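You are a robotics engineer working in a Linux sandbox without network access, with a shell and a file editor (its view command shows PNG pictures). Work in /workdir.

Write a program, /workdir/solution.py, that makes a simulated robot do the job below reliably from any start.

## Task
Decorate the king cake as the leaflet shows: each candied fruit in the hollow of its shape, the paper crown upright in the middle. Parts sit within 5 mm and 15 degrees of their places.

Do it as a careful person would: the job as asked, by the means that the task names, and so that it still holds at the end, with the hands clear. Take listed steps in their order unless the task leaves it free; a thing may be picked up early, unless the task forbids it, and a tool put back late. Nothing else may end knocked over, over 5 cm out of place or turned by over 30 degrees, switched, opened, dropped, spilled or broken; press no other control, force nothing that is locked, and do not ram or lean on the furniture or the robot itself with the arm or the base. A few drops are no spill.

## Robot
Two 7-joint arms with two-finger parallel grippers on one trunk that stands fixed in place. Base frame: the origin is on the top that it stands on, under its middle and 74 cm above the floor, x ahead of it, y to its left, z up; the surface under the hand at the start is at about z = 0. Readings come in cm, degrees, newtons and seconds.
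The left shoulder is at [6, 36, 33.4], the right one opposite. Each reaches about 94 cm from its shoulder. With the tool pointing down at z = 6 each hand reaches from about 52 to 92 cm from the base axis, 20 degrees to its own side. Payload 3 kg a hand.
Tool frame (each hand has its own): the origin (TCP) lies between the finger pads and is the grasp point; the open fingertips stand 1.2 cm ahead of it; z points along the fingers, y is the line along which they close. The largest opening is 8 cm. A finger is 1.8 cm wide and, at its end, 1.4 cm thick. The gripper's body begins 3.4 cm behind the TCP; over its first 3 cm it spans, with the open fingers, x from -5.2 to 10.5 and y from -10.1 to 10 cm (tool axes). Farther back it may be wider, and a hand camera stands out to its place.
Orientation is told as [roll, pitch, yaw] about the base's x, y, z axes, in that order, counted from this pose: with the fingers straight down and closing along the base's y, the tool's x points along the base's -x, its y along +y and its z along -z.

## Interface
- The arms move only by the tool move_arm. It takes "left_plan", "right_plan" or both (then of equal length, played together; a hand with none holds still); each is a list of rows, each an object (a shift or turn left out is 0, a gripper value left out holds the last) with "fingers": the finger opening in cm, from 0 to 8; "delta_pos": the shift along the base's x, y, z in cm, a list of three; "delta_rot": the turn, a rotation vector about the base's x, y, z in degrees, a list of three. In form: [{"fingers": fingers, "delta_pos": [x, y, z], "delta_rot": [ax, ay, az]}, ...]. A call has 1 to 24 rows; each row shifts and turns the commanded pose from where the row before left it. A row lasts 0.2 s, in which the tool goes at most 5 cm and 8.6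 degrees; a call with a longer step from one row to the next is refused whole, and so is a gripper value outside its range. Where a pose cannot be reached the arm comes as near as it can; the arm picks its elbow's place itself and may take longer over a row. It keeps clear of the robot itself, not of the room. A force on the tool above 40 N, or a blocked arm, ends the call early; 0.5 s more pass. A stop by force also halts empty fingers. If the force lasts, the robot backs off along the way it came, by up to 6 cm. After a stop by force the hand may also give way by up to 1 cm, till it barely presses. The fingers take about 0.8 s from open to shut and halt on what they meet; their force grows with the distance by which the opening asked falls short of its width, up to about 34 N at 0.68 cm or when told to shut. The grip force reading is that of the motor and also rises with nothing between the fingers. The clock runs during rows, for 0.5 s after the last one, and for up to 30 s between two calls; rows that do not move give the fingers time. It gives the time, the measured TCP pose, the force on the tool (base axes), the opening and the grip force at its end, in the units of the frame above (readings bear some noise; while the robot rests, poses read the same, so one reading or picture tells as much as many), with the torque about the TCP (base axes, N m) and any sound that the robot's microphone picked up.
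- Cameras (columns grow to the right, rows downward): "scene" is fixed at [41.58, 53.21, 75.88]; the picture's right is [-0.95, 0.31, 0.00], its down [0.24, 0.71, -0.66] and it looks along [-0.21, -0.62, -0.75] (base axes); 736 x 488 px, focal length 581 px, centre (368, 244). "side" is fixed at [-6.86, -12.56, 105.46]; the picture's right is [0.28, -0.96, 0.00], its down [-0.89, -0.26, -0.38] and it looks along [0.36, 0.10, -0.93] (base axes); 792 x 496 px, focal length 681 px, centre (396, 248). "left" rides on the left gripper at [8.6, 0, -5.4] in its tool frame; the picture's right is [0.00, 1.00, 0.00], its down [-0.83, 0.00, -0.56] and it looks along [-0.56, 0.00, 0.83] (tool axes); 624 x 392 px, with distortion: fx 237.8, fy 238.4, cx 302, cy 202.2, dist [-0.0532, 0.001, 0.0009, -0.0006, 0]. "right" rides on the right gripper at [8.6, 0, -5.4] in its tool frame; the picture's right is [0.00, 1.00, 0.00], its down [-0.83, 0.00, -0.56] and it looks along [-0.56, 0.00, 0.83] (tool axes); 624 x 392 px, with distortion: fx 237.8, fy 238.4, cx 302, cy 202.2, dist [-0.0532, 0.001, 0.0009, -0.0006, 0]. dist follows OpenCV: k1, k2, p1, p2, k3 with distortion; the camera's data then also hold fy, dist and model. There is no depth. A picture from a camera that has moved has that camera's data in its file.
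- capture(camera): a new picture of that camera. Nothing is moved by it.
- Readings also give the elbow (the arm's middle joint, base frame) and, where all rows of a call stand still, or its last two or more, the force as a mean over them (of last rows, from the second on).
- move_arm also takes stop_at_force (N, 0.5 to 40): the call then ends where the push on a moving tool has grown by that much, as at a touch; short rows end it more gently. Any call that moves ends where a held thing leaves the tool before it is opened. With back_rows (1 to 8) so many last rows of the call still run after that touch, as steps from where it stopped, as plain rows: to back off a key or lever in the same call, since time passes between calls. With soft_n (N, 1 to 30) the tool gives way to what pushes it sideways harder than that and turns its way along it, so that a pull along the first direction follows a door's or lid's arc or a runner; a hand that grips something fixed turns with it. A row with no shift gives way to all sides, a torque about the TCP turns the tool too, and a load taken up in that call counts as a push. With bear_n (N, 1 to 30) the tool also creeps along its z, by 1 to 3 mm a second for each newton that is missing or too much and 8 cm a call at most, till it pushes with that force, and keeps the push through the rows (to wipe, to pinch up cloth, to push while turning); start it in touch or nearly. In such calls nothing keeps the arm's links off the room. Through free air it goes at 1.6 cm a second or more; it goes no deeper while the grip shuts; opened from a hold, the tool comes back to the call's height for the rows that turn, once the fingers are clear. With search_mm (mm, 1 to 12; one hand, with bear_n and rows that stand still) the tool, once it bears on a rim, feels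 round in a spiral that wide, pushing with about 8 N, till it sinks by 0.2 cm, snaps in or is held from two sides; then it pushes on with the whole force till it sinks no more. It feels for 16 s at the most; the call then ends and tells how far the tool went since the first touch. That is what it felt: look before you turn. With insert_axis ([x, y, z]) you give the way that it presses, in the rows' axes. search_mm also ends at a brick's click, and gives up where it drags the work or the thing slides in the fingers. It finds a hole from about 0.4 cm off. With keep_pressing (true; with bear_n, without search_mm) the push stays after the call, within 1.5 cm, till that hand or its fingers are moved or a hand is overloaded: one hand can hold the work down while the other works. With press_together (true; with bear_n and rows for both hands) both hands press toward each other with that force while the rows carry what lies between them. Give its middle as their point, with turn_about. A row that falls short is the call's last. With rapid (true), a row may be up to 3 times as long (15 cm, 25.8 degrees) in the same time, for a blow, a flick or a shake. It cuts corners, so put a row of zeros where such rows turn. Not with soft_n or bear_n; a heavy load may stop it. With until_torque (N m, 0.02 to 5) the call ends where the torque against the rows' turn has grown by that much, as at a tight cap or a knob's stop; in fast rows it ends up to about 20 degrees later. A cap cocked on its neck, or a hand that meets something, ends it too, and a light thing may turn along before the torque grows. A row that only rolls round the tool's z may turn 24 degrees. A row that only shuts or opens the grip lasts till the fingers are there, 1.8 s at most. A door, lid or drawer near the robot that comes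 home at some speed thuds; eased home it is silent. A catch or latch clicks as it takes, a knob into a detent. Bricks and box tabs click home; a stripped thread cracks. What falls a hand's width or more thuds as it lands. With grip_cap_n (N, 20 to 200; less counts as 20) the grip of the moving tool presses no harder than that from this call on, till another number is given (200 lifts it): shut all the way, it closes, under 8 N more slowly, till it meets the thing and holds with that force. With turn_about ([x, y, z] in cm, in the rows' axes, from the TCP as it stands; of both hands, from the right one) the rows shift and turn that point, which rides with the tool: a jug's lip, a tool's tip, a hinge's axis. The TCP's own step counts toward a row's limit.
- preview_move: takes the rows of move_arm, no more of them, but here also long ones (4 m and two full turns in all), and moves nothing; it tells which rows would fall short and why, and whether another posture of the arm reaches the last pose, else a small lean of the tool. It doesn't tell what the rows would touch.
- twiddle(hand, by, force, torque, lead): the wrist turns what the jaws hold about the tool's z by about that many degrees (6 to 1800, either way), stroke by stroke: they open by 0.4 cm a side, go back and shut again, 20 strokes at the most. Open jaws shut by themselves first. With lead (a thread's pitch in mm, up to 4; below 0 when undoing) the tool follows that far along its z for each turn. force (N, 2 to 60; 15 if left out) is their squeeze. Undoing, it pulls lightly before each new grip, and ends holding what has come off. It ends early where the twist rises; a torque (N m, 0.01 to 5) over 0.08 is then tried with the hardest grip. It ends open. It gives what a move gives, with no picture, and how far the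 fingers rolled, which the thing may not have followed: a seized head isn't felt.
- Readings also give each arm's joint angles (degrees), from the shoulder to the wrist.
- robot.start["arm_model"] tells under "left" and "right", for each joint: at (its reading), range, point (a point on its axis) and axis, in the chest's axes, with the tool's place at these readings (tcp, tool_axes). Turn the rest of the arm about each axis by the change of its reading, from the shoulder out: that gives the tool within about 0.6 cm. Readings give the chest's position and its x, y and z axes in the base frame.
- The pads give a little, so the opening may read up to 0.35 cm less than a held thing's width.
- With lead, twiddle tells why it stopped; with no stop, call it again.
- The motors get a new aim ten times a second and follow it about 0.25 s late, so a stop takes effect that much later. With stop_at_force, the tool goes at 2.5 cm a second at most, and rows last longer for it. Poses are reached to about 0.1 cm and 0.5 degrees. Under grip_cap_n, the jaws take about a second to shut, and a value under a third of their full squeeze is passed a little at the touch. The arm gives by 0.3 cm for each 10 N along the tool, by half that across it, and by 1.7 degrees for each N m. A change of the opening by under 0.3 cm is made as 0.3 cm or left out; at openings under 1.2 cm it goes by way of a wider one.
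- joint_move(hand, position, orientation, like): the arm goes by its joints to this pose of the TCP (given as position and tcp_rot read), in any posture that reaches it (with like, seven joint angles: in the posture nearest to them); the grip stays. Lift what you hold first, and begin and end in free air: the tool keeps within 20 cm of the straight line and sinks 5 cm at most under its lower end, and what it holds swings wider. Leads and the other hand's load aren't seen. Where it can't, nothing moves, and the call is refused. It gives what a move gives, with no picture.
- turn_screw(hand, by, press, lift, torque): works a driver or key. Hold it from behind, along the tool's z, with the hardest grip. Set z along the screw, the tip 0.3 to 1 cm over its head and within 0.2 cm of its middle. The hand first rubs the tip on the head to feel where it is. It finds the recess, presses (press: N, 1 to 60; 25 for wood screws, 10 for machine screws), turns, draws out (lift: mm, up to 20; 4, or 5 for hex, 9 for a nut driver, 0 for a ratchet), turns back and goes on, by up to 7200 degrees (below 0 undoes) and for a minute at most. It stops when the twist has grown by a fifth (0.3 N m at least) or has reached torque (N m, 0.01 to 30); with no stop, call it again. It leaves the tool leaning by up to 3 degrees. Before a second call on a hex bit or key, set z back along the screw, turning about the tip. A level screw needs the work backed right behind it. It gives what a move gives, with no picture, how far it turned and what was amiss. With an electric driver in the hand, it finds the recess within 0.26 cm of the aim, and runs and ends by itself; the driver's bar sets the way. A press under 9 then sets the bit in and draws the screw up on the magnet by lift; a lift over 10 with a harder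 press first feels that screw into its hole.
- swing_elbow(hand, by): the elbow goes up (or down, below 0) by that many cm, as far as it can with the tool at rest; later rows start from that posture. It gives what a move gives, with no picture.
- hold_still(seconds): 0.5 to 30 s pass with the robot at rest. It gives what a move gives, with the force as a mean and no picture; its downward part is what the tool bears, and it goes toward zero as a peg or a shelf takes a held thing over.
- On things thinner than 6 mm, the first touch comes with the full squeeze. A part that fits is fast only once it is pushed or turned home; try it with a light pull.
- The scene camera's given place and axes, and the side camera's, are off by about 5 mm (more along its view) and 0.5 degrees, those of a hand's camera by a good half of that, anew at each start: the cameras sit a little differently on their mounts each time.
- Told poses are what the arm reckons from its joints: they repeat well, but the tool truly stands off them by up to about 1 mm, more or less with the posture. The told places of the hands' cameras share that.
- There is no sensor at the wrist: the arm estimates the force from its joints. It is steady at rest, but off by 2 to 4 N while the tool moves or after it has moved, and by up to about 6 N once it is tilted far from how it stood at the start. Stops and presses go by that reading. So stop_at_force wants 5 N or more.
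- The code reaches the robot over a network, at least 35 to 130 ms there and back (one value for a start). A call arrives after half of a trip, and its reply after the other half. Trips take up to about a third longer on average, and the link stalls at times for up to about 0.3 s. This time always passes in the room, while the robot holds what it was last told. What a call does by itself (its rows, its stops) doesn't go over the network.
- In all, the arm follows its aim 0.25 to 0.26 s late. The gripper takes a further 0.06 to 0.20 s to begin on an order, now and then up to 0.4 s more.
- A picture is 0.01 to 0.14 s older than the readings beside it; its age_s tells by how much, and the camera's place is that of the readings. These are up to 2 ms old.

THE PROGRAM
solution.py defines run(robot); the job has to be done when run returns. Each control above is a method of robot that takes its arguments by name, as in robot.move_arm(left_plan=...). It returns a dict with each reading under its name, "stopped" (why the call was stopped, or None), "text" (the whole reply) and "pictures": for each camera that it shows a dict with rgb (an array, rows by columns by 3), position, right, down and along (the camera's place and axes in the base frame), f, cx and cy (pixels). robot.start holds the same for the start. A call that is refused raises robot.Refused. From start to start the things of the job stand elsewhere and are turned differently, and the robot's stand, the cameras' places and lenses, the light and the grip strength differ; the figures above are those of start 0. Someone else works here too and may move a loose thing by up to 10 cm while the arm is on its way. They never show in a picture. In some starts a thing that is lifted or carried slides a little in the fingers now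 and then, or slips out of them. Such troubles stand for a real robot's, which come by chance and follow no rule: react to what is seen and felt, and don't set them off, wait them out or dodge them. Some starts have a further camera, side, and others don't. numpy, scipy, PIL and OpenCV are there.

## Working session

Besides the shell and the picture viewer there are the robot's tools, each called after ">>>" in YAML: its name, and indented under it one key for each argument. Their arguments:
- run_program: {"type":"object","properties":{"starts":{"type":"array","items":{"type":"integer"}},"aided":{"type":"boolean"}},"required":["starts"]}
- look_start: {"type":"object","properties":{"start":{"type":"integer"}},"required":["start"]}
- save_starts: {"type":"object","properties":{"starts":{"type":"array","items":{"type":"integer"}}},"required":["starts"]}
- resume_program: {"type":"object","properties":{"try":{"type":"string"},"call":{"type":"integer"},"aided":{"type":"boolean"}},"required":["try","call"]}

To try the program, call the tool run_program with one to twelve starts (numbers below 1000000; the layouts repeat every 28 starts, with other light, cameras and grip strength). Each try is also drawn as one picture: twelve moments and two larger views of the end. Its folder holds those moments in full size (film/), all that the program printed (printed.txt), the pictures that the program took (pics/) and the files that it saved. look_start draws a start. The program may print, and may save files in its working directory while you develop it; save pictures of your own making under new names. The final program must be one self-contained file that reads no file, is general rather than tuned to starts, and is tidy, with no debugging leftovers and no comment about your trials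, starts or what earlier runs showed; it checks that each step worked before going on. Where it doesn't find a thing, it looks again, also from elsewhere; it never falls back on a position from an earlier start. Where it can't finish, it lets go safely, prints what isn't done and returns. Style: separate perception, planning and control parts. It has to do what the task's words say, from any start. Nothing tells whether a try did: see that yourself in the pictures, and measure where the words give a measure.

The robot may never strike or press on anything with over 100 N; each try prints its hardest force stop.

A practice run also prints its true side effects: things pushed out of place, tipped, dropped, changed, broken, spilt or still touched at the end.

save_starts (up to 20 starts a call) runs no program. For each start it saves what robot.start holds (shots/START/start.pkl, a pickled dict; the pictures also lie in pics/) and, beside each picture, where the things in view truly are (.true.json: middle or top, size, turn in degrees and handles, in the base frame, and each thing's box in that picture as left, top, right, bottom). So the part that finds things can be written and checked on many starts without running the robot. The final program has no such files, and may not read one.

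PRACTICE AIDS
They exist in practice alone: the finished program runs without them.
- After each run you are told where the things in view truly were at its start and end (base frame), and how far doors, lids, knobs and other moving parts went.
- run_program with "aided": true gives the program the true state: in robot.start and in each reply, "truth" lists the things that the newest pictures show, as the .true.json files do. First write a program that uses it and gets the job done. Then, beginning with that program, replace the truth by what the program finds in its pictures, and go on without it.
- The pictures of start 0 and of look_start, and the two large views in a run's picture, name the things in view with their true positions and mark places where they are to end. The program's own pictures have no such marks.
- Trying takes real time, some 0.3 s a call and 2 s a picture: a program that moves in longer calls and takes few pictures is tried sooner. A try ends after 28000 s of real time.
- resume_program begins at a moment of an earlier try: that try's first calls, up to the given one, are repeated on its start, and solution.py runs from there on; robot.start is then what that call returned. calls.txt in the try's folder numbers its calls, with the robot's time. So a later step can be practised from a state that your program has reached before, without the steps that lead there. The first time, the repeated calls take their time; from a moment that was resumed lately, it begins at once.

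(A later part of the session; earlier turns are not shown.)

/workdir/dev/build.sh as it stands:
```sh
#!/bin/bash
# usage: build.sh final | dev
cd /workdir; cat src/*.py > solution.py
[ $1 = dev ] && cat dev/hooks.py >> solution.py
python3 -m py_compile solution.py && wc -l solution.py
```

```bash
cd /workdir; sed -n 360,680p src/c_planning.py
```

```text
    # ---- clearance -------------------------------------------------------------------

    def obstacles(self, without=None):
        parts = [part_solid(part) for part in self.scene.parts if part is not without]
        bases = [solid for arm in self.arms.values() for solid in base_solids(arm)]
        return room_solids(self.scene) + rim_solids(self.scene) + parts + bases

    def surroundings(self, without=None):
        return self.obstacles(without) + floor_solids(self.scene)

    def arm_solids(self, hand, posture):
        """An arm at rest, with the distance that the robot keeps from it."""
        centres, radii, tcp, tool = self.arms[hand].balls(posture)
        radii = radii + np.where(np.arange(len(radii)) < 2, 9.0, 5.2)
        solids = [Solid(centre, np.zeros(3), radius, roomy=3) for centre, radius in zip(centres[0], radii)]
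        return solids + [Solid(tcp[0] + tool[0] @ [4, 0, -4.5], np.array([7.5, 10, 5.5]), 5.2, tool[0], roomy=3)]

    @staticmethod
    def hand_gaps(solids, position, rot, points):
        return gaps(solids, position[:, None] + points @ rot.transpose(0, 2, 1))

    def arm_gaps(self, hand, q, other, points=None, without=None):
        """Least gap of the links, and of the given tool points, with the other arm at rest."""
        centres, radii, tcp, tool = self.arms[hand].balls(q)
        rival = self.arm_solids(other_hand(hand), other) if other is not None else []
        solids = self.surroundings(without) + rival
        least = np.minimum(gaps(room_solids(self.scene) + rival, centres[:, :UPPER_BALLS], radii[:UPPER_BALLS]),
                           gaps(solids, centres[:, UPPER_BALLS:], radii[UPPER_BALLS:]))
        least = np.minimum(least, self.fold_gaps(centres, radii, tcp, tool))
        if points is None:
            return np.minimum(least, self.hand_gaps(rival, tcp, tool, HAND_CORNERS))
        return np.minimum(least, self.hand_gaps(solids, tcp, tool, points))

    @staticmethod
    def fold_gaps(centres, radii, tcp, tool):
        """Least gap of the wrist and the hand to the shoulder and upper arm of their own arm."""
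        outer = np.hstack([centres[:, -WRIST_BALLS:], tcp[:, None] + HAND_CORNERS @ tool.transpose(0, 2, 1)])
        outer_radii = np.append(radii[-WRIST_BALLS:], np.zeros(len(HAND_CORNERS)))
        apart = np.linalg.norm(outer[:, :, None] - centres[:, None, :SHOULDER_BALLS], axis=3)
        return ((apart - outer_radii[:, None] - radii[:SHOULDER_BALLS]).min((1, 2)) - 2.5) / 4

    # ---- postures --------------------------------------------------------------------

    def postures(self, hand, position, rot, other, rise=None, without=None):
        """The best posture and its cost for each pose; with rise, that at so much over the pose."""
        arm = self.arms[hand]
        seeds = arm.seeds(position, rot)
        owner = np.repeat(np.arange(len(position)), seeds.shape[1])
        q, fine = arm.solve(seeds.reshape(-1, 7), position[owner], rot[owner])
        q, owner = q[fine], owner[fine]
        cost = np.zeros(len(q))
        for share in (0.0,) if rise is None else (0.0, 0.5, 1.0):
            if share and len(q):
                q, fine = arm.solve(q, position[owner] + share * rise[owner, None] * UP, rot[owner], 8)
                q, owner, cost = q[fine], owner[fine], cost[fine]
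            if len(q):
                cost = np.maximum(cost, arm.strain(q) + gap_cost(self.arm_gaps(hand, q, other, without=without)))
        cost[self.is_shunned(hand, q)] = np.inf
        best, best_cost = np.zeros((len(position), 7)), np.full(len(position), np.inf)
        for index in np.argsort(-cost):
            best[owner[index]], best_cost[owner[index]] = q[index], cost[index]
        return best, best_cost

    def shun(self, hand, posture):
        """Keeps later plans away from a posture that the robot would not take."""
        self.shunned[hand] = np.vstack([self.shunned[hand], posture])
        if self.is_shunned(hand, self.rest[hand][None])[0]:
            self.choose_rest()

    def is_shunned(self, hand, q):
        return (np.abs(q[:, None] - self.shunned[hand]).max(2, initial=0) < 0.2).any(1)

    def choose_rest(self):
        """For each arm a raised posture on its own side, out of the other one's way."""
        for hand, side in zip(HANDS, (1, -1)):
            options = list(itertools.product(np.radians(np.arange(-10, 91, 10)), (36, 44), (0, 0.5, -0.5)))
            position = np.array([self.arms[hand].shoulder * [1, 1, 0] + heading(side * bearing) * stretch
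                                 for bearing, stretch, _ in options]) + HIGH_LEVEL * UP
            rot = turn_z([side * bearing + roll * np.pi for bearing, _, roll in options]) @ TOOL_DOWN
            q, cost = self.postures(hand, position, rot, None)
            cost += gap_cost(self.hand_gaps(self.surroundings(), position, rot, hand_points(8.0)) - 0.5)
            away = side * (position[:, 1] - (self.scene.cake.xy[1] if self.scene.cake else 0))
            self.rest[hand] = q[np.argmin(cost - 0.15 * np.minimum(away, 52))]

    def viewpoints(self, hand, point, distance, slants_degrees=(5, 20, 34)):
        """Costs, bearings and postures from which the hand's camera sees the point from above, cheapest first."""
        offset, axes = self.mounts[hand]
        aim = axes @ [0, -np.sin(0.1), np.cos(0.1)]
        own_slant = np.arctan2(-aim[0], aim[2])
        bearing, slant = np.radians(list(itertools.product(range(0, 360, 30), slants_degrees))).T
        rot = turn_z(bearing) @ turn_y(own_slant - slant) @ TOOL_DOWN
        position = point - rot @ (offset + distance * aim)
        q, cost = self.postures(hand, position, rot, self.rest[other_hand(hand)])
        cost += gap_cost(self.hand_gaps(self.surroundings(), position, rot, hand_points(8.0)) - 1) + 2 * slant
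        return [(cost[i], bearing[i], q[i]) for i in np.argsort(cost) if np.isfinite(cost[i])]

    def lookouts(self, near):
        """Points to look at so that all of the table is seen: the given one, then the others by their distance."""
        right, left = max(self.scene.right_edge, -110), min(self.scene.left_edge, 60)
        points = grid([14, 40], np.linspace(right + 12, left - 10, int((left - right) / 24) + 1)).reshape(-1, 3)
        return [near, *points[np.argsort(np.linalg.norm(points - near, axis=1))]]

    # ---- holds -----------------------------------------------------------------------

    def reaches(self, target, holds, placing, without, dodges=PLAIN):
        """All clear ways to take the target, or to set a part down on it, cheapest first."""
        kind, solids, found = target.kind, self.surroundings(without), []
        spins = np.arange(0, 360, 15 if kind.is_round else 180)
        may_stay_high = placing or self.scene.is_on_cake(target.foot)
        for hand, by_ends, dodge in itertools.product(HANDS, (False, True), dodges):
            group = [hold for hold in holds if hold.hand == hand and hold.by_ends == by_ends]
            if not group:
                continue
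            poses = [hold.tool_in_part(kind, dodge) for hold in group]
            frames = target.rot @ turn_z(np.radians(spins))
            position = target.foot + np.vstack([frames @ tcp for tcp, _ in poses])
            rot = np.vstack([frames @ tool for _, tool in poses])
            span = group[0].span(kind)
            opening = release_opening(kind, span) if placing else span + dodge.slack
            points, cost = hand_points(opening), np.full(len(position), dodge.cost)
            if may_stay_high:
                position, extra = self.lowest_clear(solids, position, rot, points, kind, placing)
                cost += extra
            rise = hover_over(position, kind) - position
            shares = (0.5, 1.0) if may_stay_high else (0.0, 0.5, 1.0)
            cost += gap_cost(np.min([self.hand_gaps(solids, position + share * rise, rot, points)
                                     for share in shares], 0))
            clear = np.flatnonzero(np.isfinite(cost))
            if len(clear):
                q, strain = self.postures(hand, position[clear], rot[clear], self.rest[other_hand(hand)],
                                          rise[clear, 2], without)
                found += [Reach(group[i // len(spins)], target.rot.T @ (position[i] - target.foot),
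                                target.rot.T @ rot[i], opening, posture, cost[i] + extra)
                          for i, posture, extra in zip(clear, q, strain) if np.isfinite(extra)]
        return sorted(found, key=lambda reach: reach.cost)

    def lowest_clear(self, solids, position, rot, points, kind, placing):
        """Raises each pose till the fingers clear the cake: a part is let go from there, or taken by its top."""
        position, cost = position + 0.05 * UP, np.full(len(position), np.inf)
        most = (1.7 if kind is CROWN else 1.0) if placing else kind.height - kind.grip_level - 0.4
        for fall in np.arange(0.05, most, 0.05):
            stuck = np.flatnonzero(np.isinf(cost))
            if not len(stuck):
                break
            clear = self.hand_gaps(solids, position[stuck], rot[stuck], points) > 0.2
            cost[stuck[clear]] = 3 * fall ** 2
            position[stuck[~clear], 2] += 0.05
        return position, cost

    def way_gap(self, reach, part, solids):
        """The open hand's least gap to the solids on its way down to the part."""
        position, rot = reach.pose(part)
        way = np.linspace(position, hover_over(position, part.kind), 4)
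        return self.hand_gaps(solids, way, np.tile(rot, (4, 1, 1)), hand_points(reach.opening)).min()

    def is_clear(self, reach, part):
        """Whether the open hand still fits round the part where it is now."""
        return self.way_gap(reach, part, self.surroundings(part)) > -0.2

    def transfers(self, parts, seats, postures):
        """Transfers of parts of one kind to its seats; the first is the one to begin with."""
        kind, is_final = parts[0].kind, any(seat in self.scene.seats for seat in seats)
        may_take_ends = kind is STRIP or kind is ORANGE and not is_final    # round ends let it turn
        dodges = [dodge for dodge in DODGES if not (kind is CROWN and is_final and dodge.bank_degrees)]
        holds = [Hold(hand, lean, by_ends) for hand in self.working_hands for lean in LEAN_DEGREES
                 for by_ends in {False, may_take_ends}]
        picks = [self.reaches(part, holds, False, part) for part in parts]
        for part, found in zip(parts, picks):
            if min((reach.hold.cost() + reach.cost for reach in found), default=np.inf) > 5:
                found += self.reaches(part, holds, False, part, dodges)
        tenants = [next((part for part in parts if part.misfit(seat)[0] < kind.length), None) for seat in seats]
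        places = [self.reaches(seat, holds, True, tenant) for seat, tenant in zip(seats, tenants)]
        table = {}
        for (i, part), (j, seat) in itertools.product(enumerate(parts), enumerate(seats)):
            options = sorted((Transfer(part, seat, pick, place) for pick in picks[i] for place in places[j]
                              if pick.hold == place.hold and tenants[j] in (None, part)), key=effort)
            by_hand = [[option for option in options if option.pick.hold.hand == hand][:3] for hand in HANDS]
            table[i, j] = sorted(sum(by_hand, []), key=effort)
        prices = np.array([[effort(table[i, j][0]) if table[i, j] else 1000 for j in range(len(seats))]
                           for i in range(len(parts))])

        def needs_other_hand(pair):
            hand = table[pair][0].pick.hold.hand
            return np.abs(postures[other_hand(hand)] - self.rest[other_hand(hand)]).max() > 0.2

        pairs = [pair for pair in zip(*linear_sum_assignment(prices)) if table[pair]]
        return [option for pair in sorted(pairs, key=needs_other_hand) for option in table[pair]]

    def free_spots(self, kind, away_from=None, count=6):
        """Places beside the cake with room all round, where a part can be laid by."""
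        offsets = grid(np.arange(-20, 11, 5.0), np.arange(-45, 46, 5.0)).reshape(-1, 3)
        points = offsets[np.argsort(np.abs(offsets) @ [2, 1, 0])] + np.append(self.scene.cake.xy, DISH_RIM)
        if away_from:
            points = points[np.linalg.norm(points - away_from.foot, axis=1) > 16]
        room = np.min([solid.distance(points) for solid in self.obstacles()], 0)
        return [Part(kind, np.append(point[:2], self.scene.level_under(point)), turn_z(np.pi / 2 * index))
                for index, point in enumerate(points[room > 4.5][:count])]

    def relays(self, parts, seats, postures):
        """Transfers to free spots from where another hold brings the part to a seat."""
        for spot in self.free_spots(parts[0].kind):
            for onward in self.transfers([spot], seats, postures)[:1]:
                yield from (replace(option, onward=onward.cost) for option in self.transfers(parts, [spot], postures))

    def clearings(self, parts, seats, postures):
        """Transfers to free spots of other loose parts that are in the way of a hold on one of the parts."""
        others = [part for part in self.scene.parts if part not in parts and not self.scene.is_seated(part)]
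        unhindered = copy(self)
        unhindered.scene = replace(self.scene, parts=[part for part in self.scene.parts if part not in others])
        wishes = itertools.chain(unhindered.transfers(parts, seats, postures), unhindered.relays(parts, seats, postures))
        for wish, other in itertools.product(itertools.islice(wishes, 4), others):
            if self.way_gap(wish.pick, wish.part, [part_solid(other)]) < 0.1:
                spots = self.free_spots(other.kind, wish.part)
                yield from (replace(option, onward=wish.cost) for option in self.transfers([other], spots, postures))

    def options(self, parts, seats, postures):
        """Transfers that get the work on: straight to a seat, by way of a free spot, or making room."""
        awkward = []
        for plan in (self.transfers, self.relays, self.clearings):
            for option in plan(parts, seats, postures):
                if option.hardest < AWKWARD:
                    yield option
                else:
                    awkward.append(option)
        yield from sorted(awkward, key=lambda option: option.hardest)

    def places_for(self, target, hold):
        """Where and how a held part can be set down instead: the open seats if it was bound for one, free spots."""
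        seats = [seat for seat in self.scene.empty_seats(target.kind) if target in self.scene.seats
                 and all(part.misfit(seat)[0] > seat.kind.length for part in self.scene.parts)]
        for places in (seats, self.free_spots(target.kind)):
            options = [(place, reach) for place in places for reach in self.reaches(place, [hold], True, None)]
            yield from sorted(options, key=lambda option: option[1].cost)

    def nudges(self, crown, seat):
        """Reaches into the crown, at its seat, that are also clear where it stands now; cheapest first."""
        core, holds = replace(seat, kind=CROWN_CORE), [Hold(hand, 0) for hand in self.working_hands]
        return [reach for reach in self.reaches(core, holds, False, crown)
                if self.way_gap(reach, replace(core, foot=crown.foot), self.surroundings(crown)) > -0.5]

    # ---- routes ----------------------------------------------------------------------

    def has_routes(self, transfer, posture):
        """Whether the arm gets from the posture to the part, and with the part to its seat."""
        pick, hand = transfer.pick, transfer.pick.hold.hand
        rest, load = self.rest[other_hand(hand)], pick.hold.load(transfer.part, pick.pose(transfer.part))
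        return (self.route(hand, posture, pick.posture, rest, hand_points(pick.opening))
                and self.route(hand, pick.posture, transfer.place.posture, rest, hand_points(pick.opening, load)))

    def route(self, hand, start, goal, other, points):
        """Postures to pass, the goal last, so that straight joint moves keep clear; None if there are none."""
        nodes = np.vstack([start, goal, self.detours(hand, start, goal)])
        room = self.arm_gaps(hand, nodes, other, points)
        room[2:][self.is_shunned(hand, nodes[2:])] = -np.inf
        for wanted in ROUTE_GAPS:
            keep = np.flatnonzero((room > wanted + 0.2) | (np.arange(len(nodes)) < 2))
            least = np.minimum(room[keep] - 0.2 * np.abs(room[keep]) - 0.02, wanted)
            stops = self.shortest_way(hand, nodes[keep], least, other, points)
            if stops:
                return stops
        return None

    def shortest_way(self, hand, nodes, least, other, points):
        """Stops from the first node to the second; each leg keeps the lesser of the gaps asked at its ends."""
        lengths = np.linalg.norm((nodes[:, None] - nodes) * JOINT_WEIGHTS, axis=2) + 0.5
        free = set()
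        for _ in range(200):
            _, before = dijkstra(lengths, indices=1, return_predecessors=True)
            if before[0] < 0:
                break
            legs = [(0, before[0])]
            while legs[-1][1] != 1:
                legs.append((legs[-1][1], before[legs[-1][1]]))
            for a, b in (leg for leg in legs if leg not in free):
                way = np.linspace(nodes[a], nodes[b], int(np.abs(nodes[b] - nodes[a]).max() / 0.04) + 3)
                if self.arm_gaps(hand, way, other, points).min() < min(least[a], least[b]):
                    lengths[a, b] = lengths[b, a] = np.inf
                    break
                free.add((a, b))
            else:
                return [stop for a, b in legs for stop in self.straight_legs(hand, nodes[a], nodes[b])]
        return None

    def detours(self, hand, start, goal):
        """Postures over and beside the direct way."""
        arm, chance = self.arms[hand], np.random.default_rng(0)
        along = np.linspace(start, goal, 5)
        _, _, tcp, tool = arm.frames(along)
        outward = heading(np.arctan2(tcp[:, 1] - arm.shoulder[1], tcp[:, 0] - arm.shoulder[0]))
        shifts = [lift * UP + out * outward for lift in (3, 8, 16, 28) for out in (0, -8, 8)]
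        q, fine = arm.solve(np.vstack([along] * len(shifts)), np.vstack([tcp + shift for shift in shifts]),
                            np.vstack([tool] * len(shifts)))
        bearings = arm.sense * np.arctan2(outward[:, 1], outward[:, 0])
        upright = [(bearing, upper, 0, elbow, 0, np.pi - upper - elbow, roll)
                   for bearing, roll in zip(bearings, along[:, 6])
                   for upper, elbow in np.radians([(-15, 135), (0, 125), (0, 100), (20, 110), (20, 80), (40, 70)])]
        q = np.vstack([q[fine], upright])
        strays = q[chance.integers(len(q), size=30)] + chance.normal(0, 0.3, (30, 7))
        return np.clip(np.vstack([q, strays]), arm.low + 2 * JOINT_MARGIN, arm.high - 2 * JOINT_MARGIN)

    def straight_legs(self, hand, start, goal):
        """Splits a joint move till the TCP stays near a straight line and does not sag on any leg."""
        tcp = self.arms[hand].frames(np.linspace(start, goal, 12))[2]
        bulge = np.linalg.norm(tcp - np.linspace(tcp[0], tcp[-1], 12), axis=1).max()
        if bulge < 14 and tcp[:, 2].min() > tcp[[0, -1], 2].min() - 3:
            return [goal]
        middle = (start + goal) / 2
        return self.straight_legs(hand, start, middle) + self.straight_legs(hand, middle, goal)


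def effort(transfer):
    """The cost of a transfer, with the joint motion that the carrying takes."""
    return transfer.cost + 0.5 * np.linalg.norm(transfer.pick.posture - transfer.place.posture)


def camera_mount(start, hand):
    """The place and the axes of a hand's camera in its tool frame."""
    position, rot = tool_pose(start, hand)
    picture = start["pictures"][hand]
    axes = np.column_stack([picture["right"], picture["down"], picture["along"]])
    return rot.T @ (picture["position"] - position), rot.T @ axes
```

```bash
cd /workdir; cat src/d_control.py src/e_job.py
```

```text
# ======================================================================================
# Control
# ======================================================================================

ROWS_PER_CALL = 24
TOUCH_FORCE = 7.0
LEAST_SQUEEZE = 1.0
DEEPER_BITES = (0.0, 0.15, 0.3)


class Mishap(Exception):
    """A step did not work as planned."""


class Blocked(Mishap):
    """A move did not get to its end."""


class Declined(Blocked):
    """The robot refused a move, and nothing has moved."""


class Slipped(Mishap):
    """The fingers have lost their part."""


def plan_rows(pose, points, rot, step):
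    """Rows that lead from a pose straight through the points, turning on the way to the first."""
    position, turn, rows = pose[0], np.degrees(turns_between(pose[1], rot)), []
    for point in points:
        count = int(np.ceil(max(np.linalg.norm(point - position) / step, np.linalg.norm(turn) / 6, 0.01)))
        rows += [{"delta_pos": ((point - position) / count).tolist(), "delta_rot": (turn / count).tolist()}] * count
        position, turn = point, np.zeros(3)
    return rows


class Hands:
    """Moves the arms, works the fingers and keeps the latest readings."""

    def __init__(self, robot):
        self.robot, self.reply = robot, robot.start
        self.aims = {hand: self.pose(hand) for hand in HANDS}

    def pose(self, hand):
        return tool_pose(self.reply, hand)

    def posture(self, hand):
        return np.radians(self.reply[f"{hand}_joint angles"])

    def opening(self, hand):
        return self.reply[f"{hand}_opening"]

    def squeeze(self, hand):
        return self.reply[f"{hand}_grip_force"]

    def is_holding(self, hand):
        return self.squeeze(hand) > LEAST_SQUEEZE / 2

    def picture(self, camera):
        return self.robot.capture(camera=camera)["pictures"][camera]

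    def move(self, hand, points, rot=None, step=2.5, feel=False):
        """Leads the TCP straight through the points; the turn is made on the way to the first."""
        rot = self.aims[hand][1] if rot is None else rot
        guard = {"stop_at_force": TOUCH_FORCE} if feel else {}

        def drive():
            rows = plan_rows(self.aims[hand], points, rot, step)
            for first in range(0, len(rows), ROWS_PER_CALL):
                self.call("move_arm", **{f"{hand}_plan": rows[first:first + ROWS_PER_CALL]}, **guard)
                if self.reply["stopped"]:
                    break

        self.arrive(hand, points[-1], rot, drive)

    def joint_move(self, hand, position, rot, posture):
        orientation = Rotation.from_matrix(rot @ TOOL_DOWN).as_euler("xyz", degrees=True)
        self.arrive(hand, position, rot, lambda: self.call(
            "joint_move", hand=hand, position=position.tolist(), orientation=orientation.tolist(),
            like=np.degrees(posture).tolist()))

    def arrive(self, hand, position, rot, drive):
        """Drives to a pose and checks it. Where a loss is told but the fingers still hold, it drives on."""
        for _ in range(4):
            drive()
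            there, there_rot = self.pose(hand)
            miss = np.linalg.norm(there - position) + 8 * np.linalg.norm(turns_between(there_rot, rot))
            stopped = self.reply["stopped"]
            self.aims[hand] = (position, rot) if miss < 0.4 and not stopped else (there, there_rot)
            if "left the tool" not in (stopped or ""):
                break
            if not self.is_holding(hand):
                raise Slipped(f"the {hand} hand has lost its part")
        if stopped or miss > 1.0:
            raise Blocked(f"the {hand} hand did not get there: {stopped or 'it fell short'}")

    def set_fingers(self, hand, opening):
        """Orders an opening, and once more if a stop has halted the empty fingers."""
        for _ in range(2):
            if abs(self.opening(hand) - opening) > 0.05:
                self.call("move_arm", **{f"{hand}_plan": [{"fingers": round(float(opening), 2)}]})
            if not self.reply["stopped"] or self.is_holding(hand):
                return

    def grip_gently(self, hand, kind, span):
        """Shuts the fingers just under the span, a little tighter at each try, till they hold the part."""
        wide = self.opening(hand)
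        for deeper in DEEPER_BITES:
            self.set_fingers(hand, span - kind.bite - deeper)
            if self.squeeze(hand) > LEAST_SQUEEZE:
                return
            self.set_fingers(hand, wide)
        raise Mishap("the fingers met nothing")

    def call(self, control, **arguments):
        try:
            self.reply = getattr(self.robot, control)(**arguments)
        except self.robot.Refused as refusal:
            raise Declined(f"{control} was refused: {refusal}") from refusal


# ======================================================================================
# The job
# ======================================================================================

TRIES_PER_STEP = 10
TRIES_PER_PLACE = 5
OVERVIEW_DISTANCE = 40.0
TABLE_VIEW_DISTANCE = 30.0
CAKE_VIEW_DISTANCES = (28.0, 24.0, 20.0)
CLOSE_VIEW_DISTANCE = 18.0
NEARLY_SHUT = 0.4


class Rig:
    """The robot in its scene: it goes by the planner's routes and takes views for the perception."""

    def __init__(self, robot):
        self.start = robot.start
        self.scene = Scene()
        self.hands = Hands(robot)
        self.planner = Planner(robot.start, self.scene)
        self.eyes = Perception(self.scene, robot.start)
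        self.loads = {}     # the part that a hand holds, in its tool frame

    def look(self, camera):
        return self.eyes.view(self.hands.picture(camera), camera, self.hands.reply)

    def travel(self, hand, goal):
        """Brings the arm into a posture along a clear route."""
        if np.abs(self.hands.posture(hand) - goal).max() < 0.06:
            return
        points = hand_points(self.hands.opening(hand), self.loads.get(hand))
        stops = self.planner.route(hand, self.hands.posture(hand), goal, self.hands.posture(other_hand(hand)), points)
        if stops is None:
            raise Blocked(f"the {hand} arm has no clear route")
        for stop in stops:
            self.swing(hand, stop)

    def swing(self, hand, goal, splits=2):
        """A straight joint move, made in halves where the robot refuses the whole."""
        _, _, position, rot = self.planner.arms[hand].frames(goal)
        try:
            self.hands.joint_move(hand, position[0], rot[0], goal)
        except Blocked as blocked:
            if not (splits and isinstance(blocked, Declined)):
                self.planner.shun(hand, goal)
                raise
            self.swing(hand, (self.hands.posture(hand) + goal) / 2, splits - 1)
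            self.swing(hand, goal, splits - 1)

    def park(self, hand):
        self.travel(hand, self.planner.rest[hand])

    def rise(self, hand, level):
        position, _ = self.hands.aims[hand]
        if position[2] < level - 0.3:
            with suppress(Mishap):
                self.hands.move(hand, [np.append(position[:2], level)])

    def look_from(self, hand, viewpoints):
        """A view from the first of the viewpoints that the arm gets to, and that viewpoint's bearing."""
        for _, bearing, posture in viewpoints[:4]:
            with suppress(Blocked):
                self.park(other_hand(hand))
                self.travel(hand, posture)
                return self.look(hand), bearing
        raise Mishap(f"the {hand} hand has no place to look from")

    def look_at(self, point, distance, hands=None):
        """A view of the point from the hand that has it easiest."""
        options = {hand: self.planner.viewpoints(hand, point, distance) for hand in hands or self.planner.working_hands}
        hand = min(options, key=lambda hand: options[hand][0][0] if options[hand] else np.inf)
        return self.look_from(hand, options[hand])[0]

    @property
    def cake_middle(self):
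        return np.append(self.scene.cake.xy, CAKE_TOP)


class Survey(Rig):
    """Finds the things of the job."""

    def survey(self):
        views = [self.eyes.view(self.start["pictures"][hand], hand, self.start) for hand in HANDS]
        for hand in HANDS:
            self.rise(hand, HIGH_LEVEL)
            views.append(self.look(hand))
        self.map_table(views)
        for hand in HANDS:
            with suppress(Blocked):
                self.park(hand)
        parked = [self.look(camera) for camera in self.start["pictures"]]
        views += parked + [self.find_cake(parked)]
        self.map_table(views)
        self.enlist_hands([], views)
        if not self.planner.working_hands:
            raise Mishap("no hand gets a good view of the cake")
        for side in (1, -1):
            with suppress(Mishap):
                views.append(self.look_at(np.append(self.scene.cake.xy + [0, 29 * side], 0), TABLE_VIEW_DISTANCE))
        self.map_table(views)
        for view in views[:-3:-1]:
            self.eyes.spot_parts(view)

    def map_table(self, views):
        self.eyes.map_table(views)
        self.planner.choose_rest()

    def find_cake(self, views):
        """Looks for the cake in the views, then along the table, till a view from above confirms it. Gives that."""
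        for lookout in [None, *self.planner.lookouts(np.array([30.0, 0.0, 0.0]))]:
            with suppress(Mishap):
                if lookout is not None:
                    views = [self.look_at(lookout, OVERVIEW_DISTANCE)]
                if self.eyes.find_cake(views):
                    overview = self.look_at(self.cake_middle, OVERVIEW_DISTANCE)
                    if self.eyes.find_cake([overview], self.scene.cake):
                        return overview
            self.scene.cake = None
        raise Mishap("the cake is not to be seen")

    def enlist_hands(self, calibrated, views):
        """Only a hand whose camera is calibrated is given work."""
        self.planner.working_hands = [hand for hand in HANDS if hand in calibrated or self.calibrate(hand, views)]

    def calibrate(self, hand, views):
        """Fits the cake and the hand's camera to views from bearings as far apart as the arm allows."""
        bearings = []

        def price(viewpoint):
            return viewpoint[0] - 2.5 * min((abs(wrap(viewpoint[1] - bearing)) for bearing in bearings), default=0)

        for distance in CAKE_VIEW_DISTANCES:
            with suppress(Mishap):
                viewpoints = self.planner.viewpoints(hand, self.cake_middle, distance)
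                view, bearing = self.look_from(hand, sorted(viewpoints, key=price))
                views.append(view)
                if self.eyes.fit_cake(view, calibrate=True):
                    bearings.append(bearing)
        return len(bearings) >= 2

    def follow_cake(self, hands=None):
        """Looks at the cake from above and, if it has moved, takes its pose anew. Gives the view."""
        for distance in (CAKE_VIEW_DISTANCES[1], TABLE_VIEW_DISTANCE, OVERVIEW_DISTANCE):
            view = self.look_at(self.cake_middle, distance, hands)
            if not self.eyes.cake_has_moved(view):
                return view
            if self.eyes.find_cake([view], self.scene.cake) and self.eyes.fit_cake(view, calibrate=False):
                return view
        raise Mishap("the cake is not to be seen")

    def look_round(self, point):
        view = self.look_at(point, TABLE_VIEW_DISTANCE - 4)
        self.eyes.follow_dishes(view)
        self.eyes.spot_parts(view)

    def search(self, kind, near):
        """Looks round the table, beginning at a point, till there is a part of the kind for each empty seat."""
        for point in self.planner.lookouts(near):
            if len(self.scene.loose_parts(kind)) >= len(self.scene.empty_seats(kind)):
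                return
            with suppress(Mishap):
                self.look_round(point)


class Job(Survey):
    """Works through the leaflet's steps and checks each of them."""

    def __init__(self, robot):
        super().__init__(robot)
        self.last_seen = {}     # for each kind, where the part that was handled last has been

    # ---- taking a part ---------------------------------------------------------------

    def choose_transfer(self, kind):
        postures = {hand: self.hands.posture(hand) for hand in HANDS}
        task = self.scene.loose_parts(kind), self.scene.empty_seats(kind), postures
        for option in self.planner.options(*task):
            if self.planner.has_routes(option, postures[option.pick.hold.hand]):
                return option
        return None

    def pick_up(self, part, reach):
        """Closes in on the part, looking at each stage, and lifts it."""
        hand, kind = reach.hold.hand, part.kind
        self.last_seen[kind] = part.foot
        self.park(other_hand(hand))
        self.hands.set_fingers(hand, reach.opening)
        self.travel(hand, reach.posture)
        self.sight(part, reach, leeway=1.2)
        position, rot = reach.pose(part)
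        above = max(kind.height, FIG.height) + 0.5 - kind.grip_level
        self.hands.move(hand, [np.append(position[:2], self.hands.aims[hand][0][2]), position + above * UP], rot)
        self.sight(part, reach, leeway=0.8)
        position, rot = reach.pose(part)
        self.hands.move(hand, [position + above * UP, position], rot, feel=True)
        if not self.eyes.is_there(self.look(hand), part):
            raise Mishap(f"the {kind.name} is not between the fingers")
        self.hands.grip_gently(hand, kind, reach.hold.span(kind))
        self.loads[hand] = reach.hold.load(part, self.hands.pose(hand))
        self.scene.parts.remove(part)
        self.hands.move(hand, [hover_over(position, kind)], step=2.0)
        self.check_load(self.look(hand), hand)

    def sight(self, part, reach, leeway):
        """Looks at the part and its neighbours again, and makes sure that the reach still suits."""
        hand = reach.hold.hand
        view = self.look(hand)
        if not self.eyes.measure(view, part, leeway):
            self.scene.parts.remove(part)
            self.rise(hand, HOVER + 2)
            self.look_round(part.foot)
            raise Mishap(f"the {part.kind.name} is not where it was")
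        self.eyes.spot_parts(view, but=part)
        if not self.planner.is_clear(reach, part):
            raise Mishap(f"there is no room for the fingers at the {part.kind.name}")

    def check_load(self, view, hand):
        """Makes sure that the hand still holds its part, and measures how it lies in the fingers now."""
        load = self.loads[hand]
        seen = self.eyes.measure_held(view, self.hands.pose(hand), load)
        if not (self.hands.is_holding(hand) or seen and load.kind is CROWN):
            del self.loads[hand]
            self.last_seen[load.kind] = self.hands.pose(hand)[0] * [1, 1, 0]
            raise Mishap(f"the {load.kind.name} has slipped out of the fingers")
        self.loads[hand] = seen or load

    # ---- setting it down -------------------------------------------------------------

    def deliver(self, hand, seat, reach):
        """Sets the held part down as planned or, failing that, in another way or place."""
        watch_cake = True
        for _ in range(TRIES_PER_PLACE):
            try:
                return self.set_down(hand, seat, reach, watch_cake)
            except Mishap as mishap:
                if hand not in self.loads:
                    raise
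                self.rise(hand, HOVER + 2)
                self.check_load(self.look(hand), hand)
                print(f"Trying again: {mishap}.")
                if isinstance(mishap, Blocked):
                    self.planner.shun(hand, reach.posture)
                elif not isinstance(mishap, Slipped):
                    self.follow_cake([hand])
                    watch_cake = False
                seat, reach = next(self.planner.places_for(seat, reach.hold), (seat, reach))
        raise Mishap(f"the {seat.kind.name} could not be set down")

    def set_down(self, hand, seat, reach, watch_cake):
        self.travel(hand, reach.posture)
        position, rot = self.aim_load(hand, seat, reach, watch_cake)
        self.hands.move(hand, [np.append(position[:2], self.hands.aims[hand][0][2]), position + 1.2 * UP], rot, 1.5)
        position, rot = self.aim_load(hand, seat, reach, watch_cake)
        self.hands.move(hand, [position + 1.2 * UP, position], rot, feel=True)
        self.hands.set_fingers(hand, reach.opening)
        part = replace(seat, doubt=0.15)
        if seat.kind is CROWN:
            part.rot = turn_z(replace(seat, rot=rot @ self.loads[hand].rot).yaw)
        self.scene.parts.append(part)
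        self.last_seen[seat.kind] = seat.foot
        del self.loads[hand]
        self.hands.move(hand, [hover_over(position, seat.kind) + UP], step=1.5)
        if not (self.eyes.measure(self.look(hand), part) and part.sits_in(seat)):
            self.examine(part)

    def aim_load(self, hand, seat, reach, watch_cake):
        """Looks at the held part and the cake. Gives the pose in which to let the part go."""
        view = self.look(hand)
        self.check_load(view, hand)
        if watch_cake and seat in self.scene.seats and self.eyes.cake_has_moved(view):
            raise Mishap("the cake is not where it was")
        return reach.release_pose(self.loads[hand], seat)

    def examine(self, part):
        """Measures a doubtful part from close above, and forgets it if it is not there."""
        view = self.look_at(part.middle, CLOSE_VIEW_DISTANCE)
        part.doubt = np.inf
        if not self.eyes.measure(view, part, 1.5, np.pi / 2):
            self.scene.parts.remove(part)
            self.eyes.spot_parts(view)

    def centre_crown(self, crown, seat):
        """Shifts a crown that stands in the cake's hole to the middle, with the fingers spread inside it."""
        for reach in self.planner.nudges(crown, seat)[:4]:
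            hand = reach.hold.hand
            with suppress(Blocked):
                self.park(other_hand(hand))
                self.hands.set_fingers(hand, NEARLY_SHUT)
                self.travel(hand, reach.posture)
                break
        else:
            raise Mishap("no hand gets into the crown")
        position, rot = reach.pose(replace(seat, foot=crown.foot))
        self.hands.move(hand, [hover_over(position, CROWN_CORE), position], rot, feel=True)
        try:
            self.hands.set_fingers(hand, reach.opening)
            self.hands.move(hand, [reach.pose(seat)[0]], step=0.3, feel=True)
            crown.foot = seat.foot
        finally:
            self.hands.set_fingers(hand, NEARLY_SHUT)
        self.rise(hand, HOVER + 2)
        self.examine(crown)

    def let_go(self, hand):
        """Lowers what the hand still holds onto the table, off the cake, and lets go."""
        position, rot = self.hands.pose(hand)
        load = self.loads.pop(hand)
        foot = place = position + rot @ load.foot
        with suppress(Mishap):
            if self.scene.is_on_cake(foot):
                place = min((spot.foot for spot in self.planner.free_spots(load.kind)),
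                            key=lambda spot: np.linalg.norm(spot - foot), default=foot)
            way = [np.append(place[:2], level) + position - foot for level in (foot[2], self.scene.level_under(place))]
            self.hands.move(hand, way, feel=True)
        self.hands.set_fingers(hand, self.hands.opening(hand) + 0.7)
        self.last_seen[load.kind] = place * [1, 1, 0]

    def recover(self):
        """Leaves both hands empty and up."""
        for hand in HANDS:
            if hand in self.loads:
                with suppress(Mishap):
                    self.rise(hand, HOVER)
                    self.check_load(self.look(hand), hand)
                    self.let_go(hand)
            self.rise(hand, HOVER + 2)

    # ---- the whole -------------------------------------------------------------------

    def carry_out(self, transfer):
        hand = transfer.pick.hold.hand
        try:
            self.pick_up(transfer.part, transfer.pick)
        except Blocked:
            self.planner.shun(hand, transfer.pick.posture)
            raise
        self.deliver(hand, transfer.seat, transfer.place)

    def do_step(self, kind):
        """Brings parts of the kind to their seats till all are filled, or nothing more can be done."""
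        looked_again = False
        for _ in range(TRIES_PER_STEP):
            self.search(kind, self.last_seen.get(kind, self.cake_middle - [0, 45, CAKE_TOP]))
            parts, seats = self.scene.loose_parts(kind), self.scene.empty_seats(kind)
            if not (parts and seats):
                return
            nearest = min(parts, key=lambda part: part.misfit(seats[0]))
            try:
                if kind is CROWN and self.scene.is_on_cake(nearest.foot):
                    self.centre_crown(nearest, seats[0])
                elif transfer := self.choose_transfer(kind):
                    self.carry_out(transfer)
                elif not looked_again:
                    looked_again = True
                    self.enlist_hands(self.planner.working_hands, [])
                    self.look_round(nearest.foot)
                else:
                    print(f"No hand can bring the {kind.name} to its place now.")
                    return
            except Mishap as mishap:
                print(f"Trying again: {mishap}.")
                self.recover()

    def inspect(self):
        """Checks from above that all that was set down on the cake still sits in its place."""
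        view = self.follow_cake()
        for part in self.eyes.landmark_parts():
            if not (self.eyes.measure(view, part, 0.5) and self.scene.is_seated(part)):
                self.examine(part)

    def undone(self):
        return [kind for kind in LEAFLET_STEPS if self.scene.empty_seats(kind)]

    def decorate(self):
        self.survey()
        for steps in (LEAFLET_STEPS[:-1], LEAFLET_STEPS, LEAFLET_STEPS):
            for kind in steps:
                self.do_step(kind)
            with suppress(Mishap):
                self.inspect()
            if not self.undone():
                return

    def run(self):
        try:
            self.decorate()
        except Mishap as mishap:
            print(f"Giving up: {mishap}.")
        self.recover()
        for hand in HANDS:
            with suppress(Blocked):
                self.park(hand)
        for kind in self.undone():
            print(f"Not done: {len(self.scene.empty_seats(kind))} x {kind.name}.")
        if not self.scene.seats:
            print("Not done: nothing is on the cake.")
        elif not self.undone():
            print("The cake is decorated.")


def run(robot):
    Job(robot).run()
```

```bash
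cd /workdir/dev; cat state.py; cat hooks.py; cat resume.py; cat ed.py; cat notes.py; ls ../runs | tail -30
```

```text
import sys,time,pickle; sys.path.insert(0,'/workdir/dev')
import lib,data,cv2,numpy as np
from dataclasses import replace
S=lib.load(); np.set_printoptions(precision=2,suppress=True,linewidth=200)
K={'candied orange':S.ORANGE,'candied cherry':S.CHERRY,'candied fig':S.FIG,'candied pumpkin strip':S.STRIP,'paper crown':S.CROWN}
N={k.name:k for k in S.LEAFLET_STEPS}
def tpart(t):
    k=K[t['name']]; return S.Part(k,np.array([*t['centre'][:2],t['foot_top_z'][0]]),S.turn_z(np.radians(t['yaw'])))
_c={}
def run(r):
    if r not in _c:
        st,C=_c[r]=data.run(r); E=S.Perception(S.Scene(),st)
        for c in C[:14]: E.white_balance(c['pic']['rgb'],c['camera'])
        st['casts']=E.casts
    return _c[r]
def restore(st,c):
    s=c['scene']; sc=S.Scene()
    if s['cake']: sc.put_cake(S.Flat(*s['cake']))
    sc.parts=[S.Part(N[n],f.copy(),R.copy(),d) for n,f,R,d in s['parts']]; sc.dishes=[S.Flat(*d) for d in s['dishes']]; sc.leaflets=[S.Flat(*d) for d in s['leaflets']]
    sc.far_edge,sc.right_edge,sc.left_edge=s['edges']; E=S.Perception(sc,st)
    for k,v in s['corr'].items(): E.corrections[k][:]=v
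    if 'casts' in s: E.casts.update({k:list(v) for k,v in s['casts'].items()})
    elif 'casts' in st: E.casts={k:list(v) for k,v in st['casts'].items()}
    E.loads={h:S.Part(N[n],f,R) for h,(n,f,R) in s['loads'].items()}
    return sc,E,(E.view(c['pic'],c['camera'],c['read']) if 'pic' in c else None)
def at(r,n):
    st,C=run(r); c=next(c for c in C if c['n']>=n); return (c,)+restore(st,c)
def image(v,z=1.): return cv2.resize(np.uint8(S.colours(v.logs[0])+.5)[:,:,::-1].copy(),None,fx=z,fy=z,interpolation=cv2.INTER_CUBIC)
def dots(im,v,P,z=1.,col=(255,255,0)):
    for u in v.project(P): cv2.circle(im,tuple(np.int32((u+.5)*z)),1,col,-1)
def crop(v,point,outlines=(),text='',half=75,z=2,gain=1):
    im=cv2.convertScaleAbs(image(v,z),alpha=gain)
    for o,col in zip(outlines,[(255,255,0),(255,0,255),(0,255,0)]*9): dots(im,v,o,z,col)
    im=cv2.getRectSubPix(im,(int(2*half*z),)*2,tuple(np.clip(v.project(point),0,[623,391])*z))
    for i,t in enumerate(text.split('\n')): cv2.putText(im,t,(2,14+15*i),0,.45,(0,255,255))
    return im
def sheet(ims,cols=4,path='/workdir/dev/t.png'):
    ims=list(ims); cols=min(cols,len(ims))
    while len(ims)%cols: ims.append(ims[0]*0)
    cv2.imwrite(path,np.vstack([np.hstack(ims[i:i+cols]) for i in range(0,len(ims),cols)]))


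# ---------------- development hooks (never part of the final program) ----------------
import pickle, sys, time, traceback
np.set_printoptions(precision=2, suppress=True, linewidth=200)
KINDS = {'candied orange': ORANGE, 'candied cherry': CHERRY, 'candied fig': FIG, 'candied pumpkin strip': STRIP, 'paper crown': CROWN}

class Logged:
    def __init__(s, robot):
        s.r = robot; s.start = robot.start; s.Refused = robot.Refused; s.n = 0; s.log = []; s.last = robot.start; s.truth = robot.start.get('truth'); s.notes = []
    def __getattr__(s, name):
        def call(**kw):
            stack = [f.name for f in traceback.extract_stack()[:-1] if not f.name.startswith(('<', '_'))]
            s.n += 1
            try: r = getattr(s.r, name)(**kw)
            except s.Refused as e:
                s.log.append(dict(n=s.n, name=name, kw=kw, stack=stack, refused=str(e))); raise
            if name != 'capture': s.last = r
            else: s.truth = r.get('truth')
            e = dict(n=s.n, name=name, kw=kw, stack=stack, truth=r.get('truth'), read={k: v for k, v in s.last.items() if k not in ('pictures', 'truth', 'arm_model')})
            if name == 'capture': e['cam'] = {k: v for k, v in r['pictures'][kw['camera']].items() if k != 'rgb'}
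            e['scene'] = _snap(); s.log.append(e)
            return r
        return call

def true_part(t):
    c = np.array(t['centre'], float); k = KINDS[t['name']]
    return Part(k, c - k.height / 2 * UP, turn_z(np.radians(t['yaw'])))

def _traced(cls, name, show):
    plain = getattr(cls, name)
    def f(self, *a, **k):
        r = plain(self, *a, **k); show(self, r, *a); return r
    setattr(cls, name, f)
def note(*a, **k): LOG.notes.append((LOG.n, ' '.join(str(x) for x in a)))
_print = print
def print(*a, **k): note(*a); _print(f'#{LOG.n}', *a, **k)
_traced(Job, 'choose_transfer', lambda j, t, k: note('no transfer' if t is None else f"{t.part.kind.name[:6]}{'' if t.seat in j.scene.seats else '>spot'} {t.pick.hold.hand[0]}{t.pick.hold.lean_degrees:+d}{'E' * t.pick.hold.by_ends} c{t.cost:.0f} {t.part.foot[:2]}"))
_traced(Hands, 'grip_gently', lambda h, r, hand, k, w: note(f"grip {h.opening(hand)} {h.squeeze(hand)}N"))
def _placed(j, r, hand, seat, reach, watch):
    p = j.scene.parts[-1]; note('off', p.middle - seat.middle, round(np.degrees(p.misfit(seat)[1])))
_traced(Job, 'set_down', _placed)
_traced(Job, 'examine', lambda j, r, p: print('examined', p.kind.name, p in j.scene.parts, *[np.round(x, 2) for x in min(p.misfit(s) for s in j.scene.seats)]))
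def _held(e, r, view, pose, load):
    if r is not load: note('held', None if r is None else r.middle - load.middle)
_traced(Perception, 'measure_held', _held)
def _survey(j, r):
    s = j.scene; note('cake', s.cake.xy, round(np.degrees(s.cake.yaw), 1), 'dishes', len(s.dishes), 'leaflet', len(s.leaflets), 'edges', np.array([s.far_edge, s.right_edge, s.left_edge]) - s.cake.xy[[0, 1, 1]], 'parts', len(s.parts), j.planner.working_hands)
_traced(Job, 'survey', _survey)
def _snap():
    s = JOB.scene
    return dict(parts=[(p.kind.name, p.foot.copy(), p.rot.copy(), p.doubt) for p in s.parts], cake=s.cake and (s.cake.xy.copy(), s.cake.yaw), dishes=[(d.xy, d.yaw) for d in s.dishes], leaflets=[(d.xy, d.yaw) for d in s.leaflets],
                edges=(s.far_edge, s.right_edge, s.left_edge), casts={k: [np.median(v, 0)] * len(v) for k, v in JOB.eyes.casts.items() if v}, corr={k: v.copy() for k, v in JOB.eyes.corrections.items()}, loads={h: (p.kind.name, p.foot.copy(), p.rot.copy()) for h, p in JOB.loads.items()})

def run(robot):
    global LOG, JOB
    LOG = Logged(robot); t0 = time.process_time()
    JOB = Job(LOG)
    try: JOB.run()
    except Exception: traceback.print_exc(file=sys.stdout)
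    finally:
        print('pics', sum(e['name'] == 'capture' for e in LOG.log), 'cpu', round(time.process_time() - t0), 'sim', LOG.last['time_s'])
        pickle.dump(dict(log=LOG.log, notes=LOG.notes, end=_snap(), start={k: v for k, v in robot.start.items() if k != 'pictures'}), open('log.pkl', 'wb'))
"""usage: resume.py RUN N [extra python]  -> dev solution that restores the scene known at call N"""
import sys,pickle,base64,subprocess,zlib; sys.path.insert(0,'/workdir/dev')
import data,numpy as np
r,n=sys.argv[1],int(sys.argv[2])
st,C=data.run(r); L=pickle.load(open(f'/workdir/runs/{r}/log.pkl','rb'))['log']
s=next(e for e in L if e['n']>n and 'scene' in e)['scene']
for p in st['pictures'].values(): p.pop('rgb')
st.pop('truth',None)
blob=base64.b64encode(zlib.compress(pickle.dumps((st,s)))).decode()
subprocess.run(['/workdir/dev/build.sh','dev'])
open('/workdir/solution.py','a').write(f'''
import base64, zlib
def run(robot):
    global LOG, JOB
    st, s = pickle.loads(zlib.decompress(base64.b64decode("{blob}")))
    LOG = Logged(robot); now = LOG.start; LOG.start = st
    JOB = j = Job(LOG); j.hands.reply = now; j.hands.aims = {{h: j.hands.pose(h) for h in HANDS}}
    N = {{k.name: k for k in LEAFLET_STEPS}}; sc = j.scene
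    sc.put_cake(Flat(*s['cake'])); sc.parts = [Part(N[n], f, R, d) for n, f, R, d in s['parts']]
    sc.dishes = [Flat(*d) for d in s['dishes']]; sc.leaflets = [Flat(*d) for d in s['leaflets']]
    sc.far_edge, sc.right_edge, sc.left_edge = s['edges']
    for k, v in s['corr'].items(): j.eyes.corrections[k][:] = v
    j.eyes.casts.update(s['casts']); j.planner.choose_rest(); j.survey = lambda: None
    try:
        exec({sys.argv[3] if len(sys.argv)>3 else ''!r}, globals(), dict(j=j, sc=sc))
        j.run()
    except Exception: traceback.print_exc(file=sys.stdout)
    finally:
        pickle.dump(dict(log=LOG.log, notes=LOG.notes, end=_snap(), start={{k: v for k, v in st.items() if k != 'pictures'}}), open('log.pkl', 'wb'))
''')
def sub(path, old, new):
    s=open(path).read(); assert s.count(old)==1,(path,old,s.count(old)); open(path,'w').write(s.replace(old,new))
def cut(path, start, end, new):
    s=open(path).read(); assert s.count(start)==1,(path,start,s.count(start)); i=s.index(start); j=s.index(end,i+1) if end else len(s); open(path,'w').write(s[:i]+new+s[j:])
A='/workdir/src/a_common.py'; B='/workdir/src/b_perception.py'; C='/workdir/src/c_planning.py'; D='/workdir/src/d_control.py'; J='/workdir/src/e_job.py'
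import pickle,sys,glob
for r in sorted(sum([glob.glob('/workdir/runs/'+a) for a in sys.argv[1:]],[])):
    D=pickle.load(open(r+'/log.pkl','rb')); print('==',r[14:],end='')
    for n,t in D['notes']:
        print(('\n#%d '%n if t[:4] not in ('grip','off ','held') else ' | ')+t,end='')
    print()
022_start59
023_start59
024_start59
025_start59
026_start59
027_start59
028_start59
029_start57
029_start58
029_start60
029_start61
029_start62
029_start63
029_start64
029_start66
030_start63
031_start63
032_start103
032_start56
032_start68
032_start69
032_start70
032_start71
032_start72
032_start73
032_start74
032_start76
032_start78
032_start87
033_start87
```

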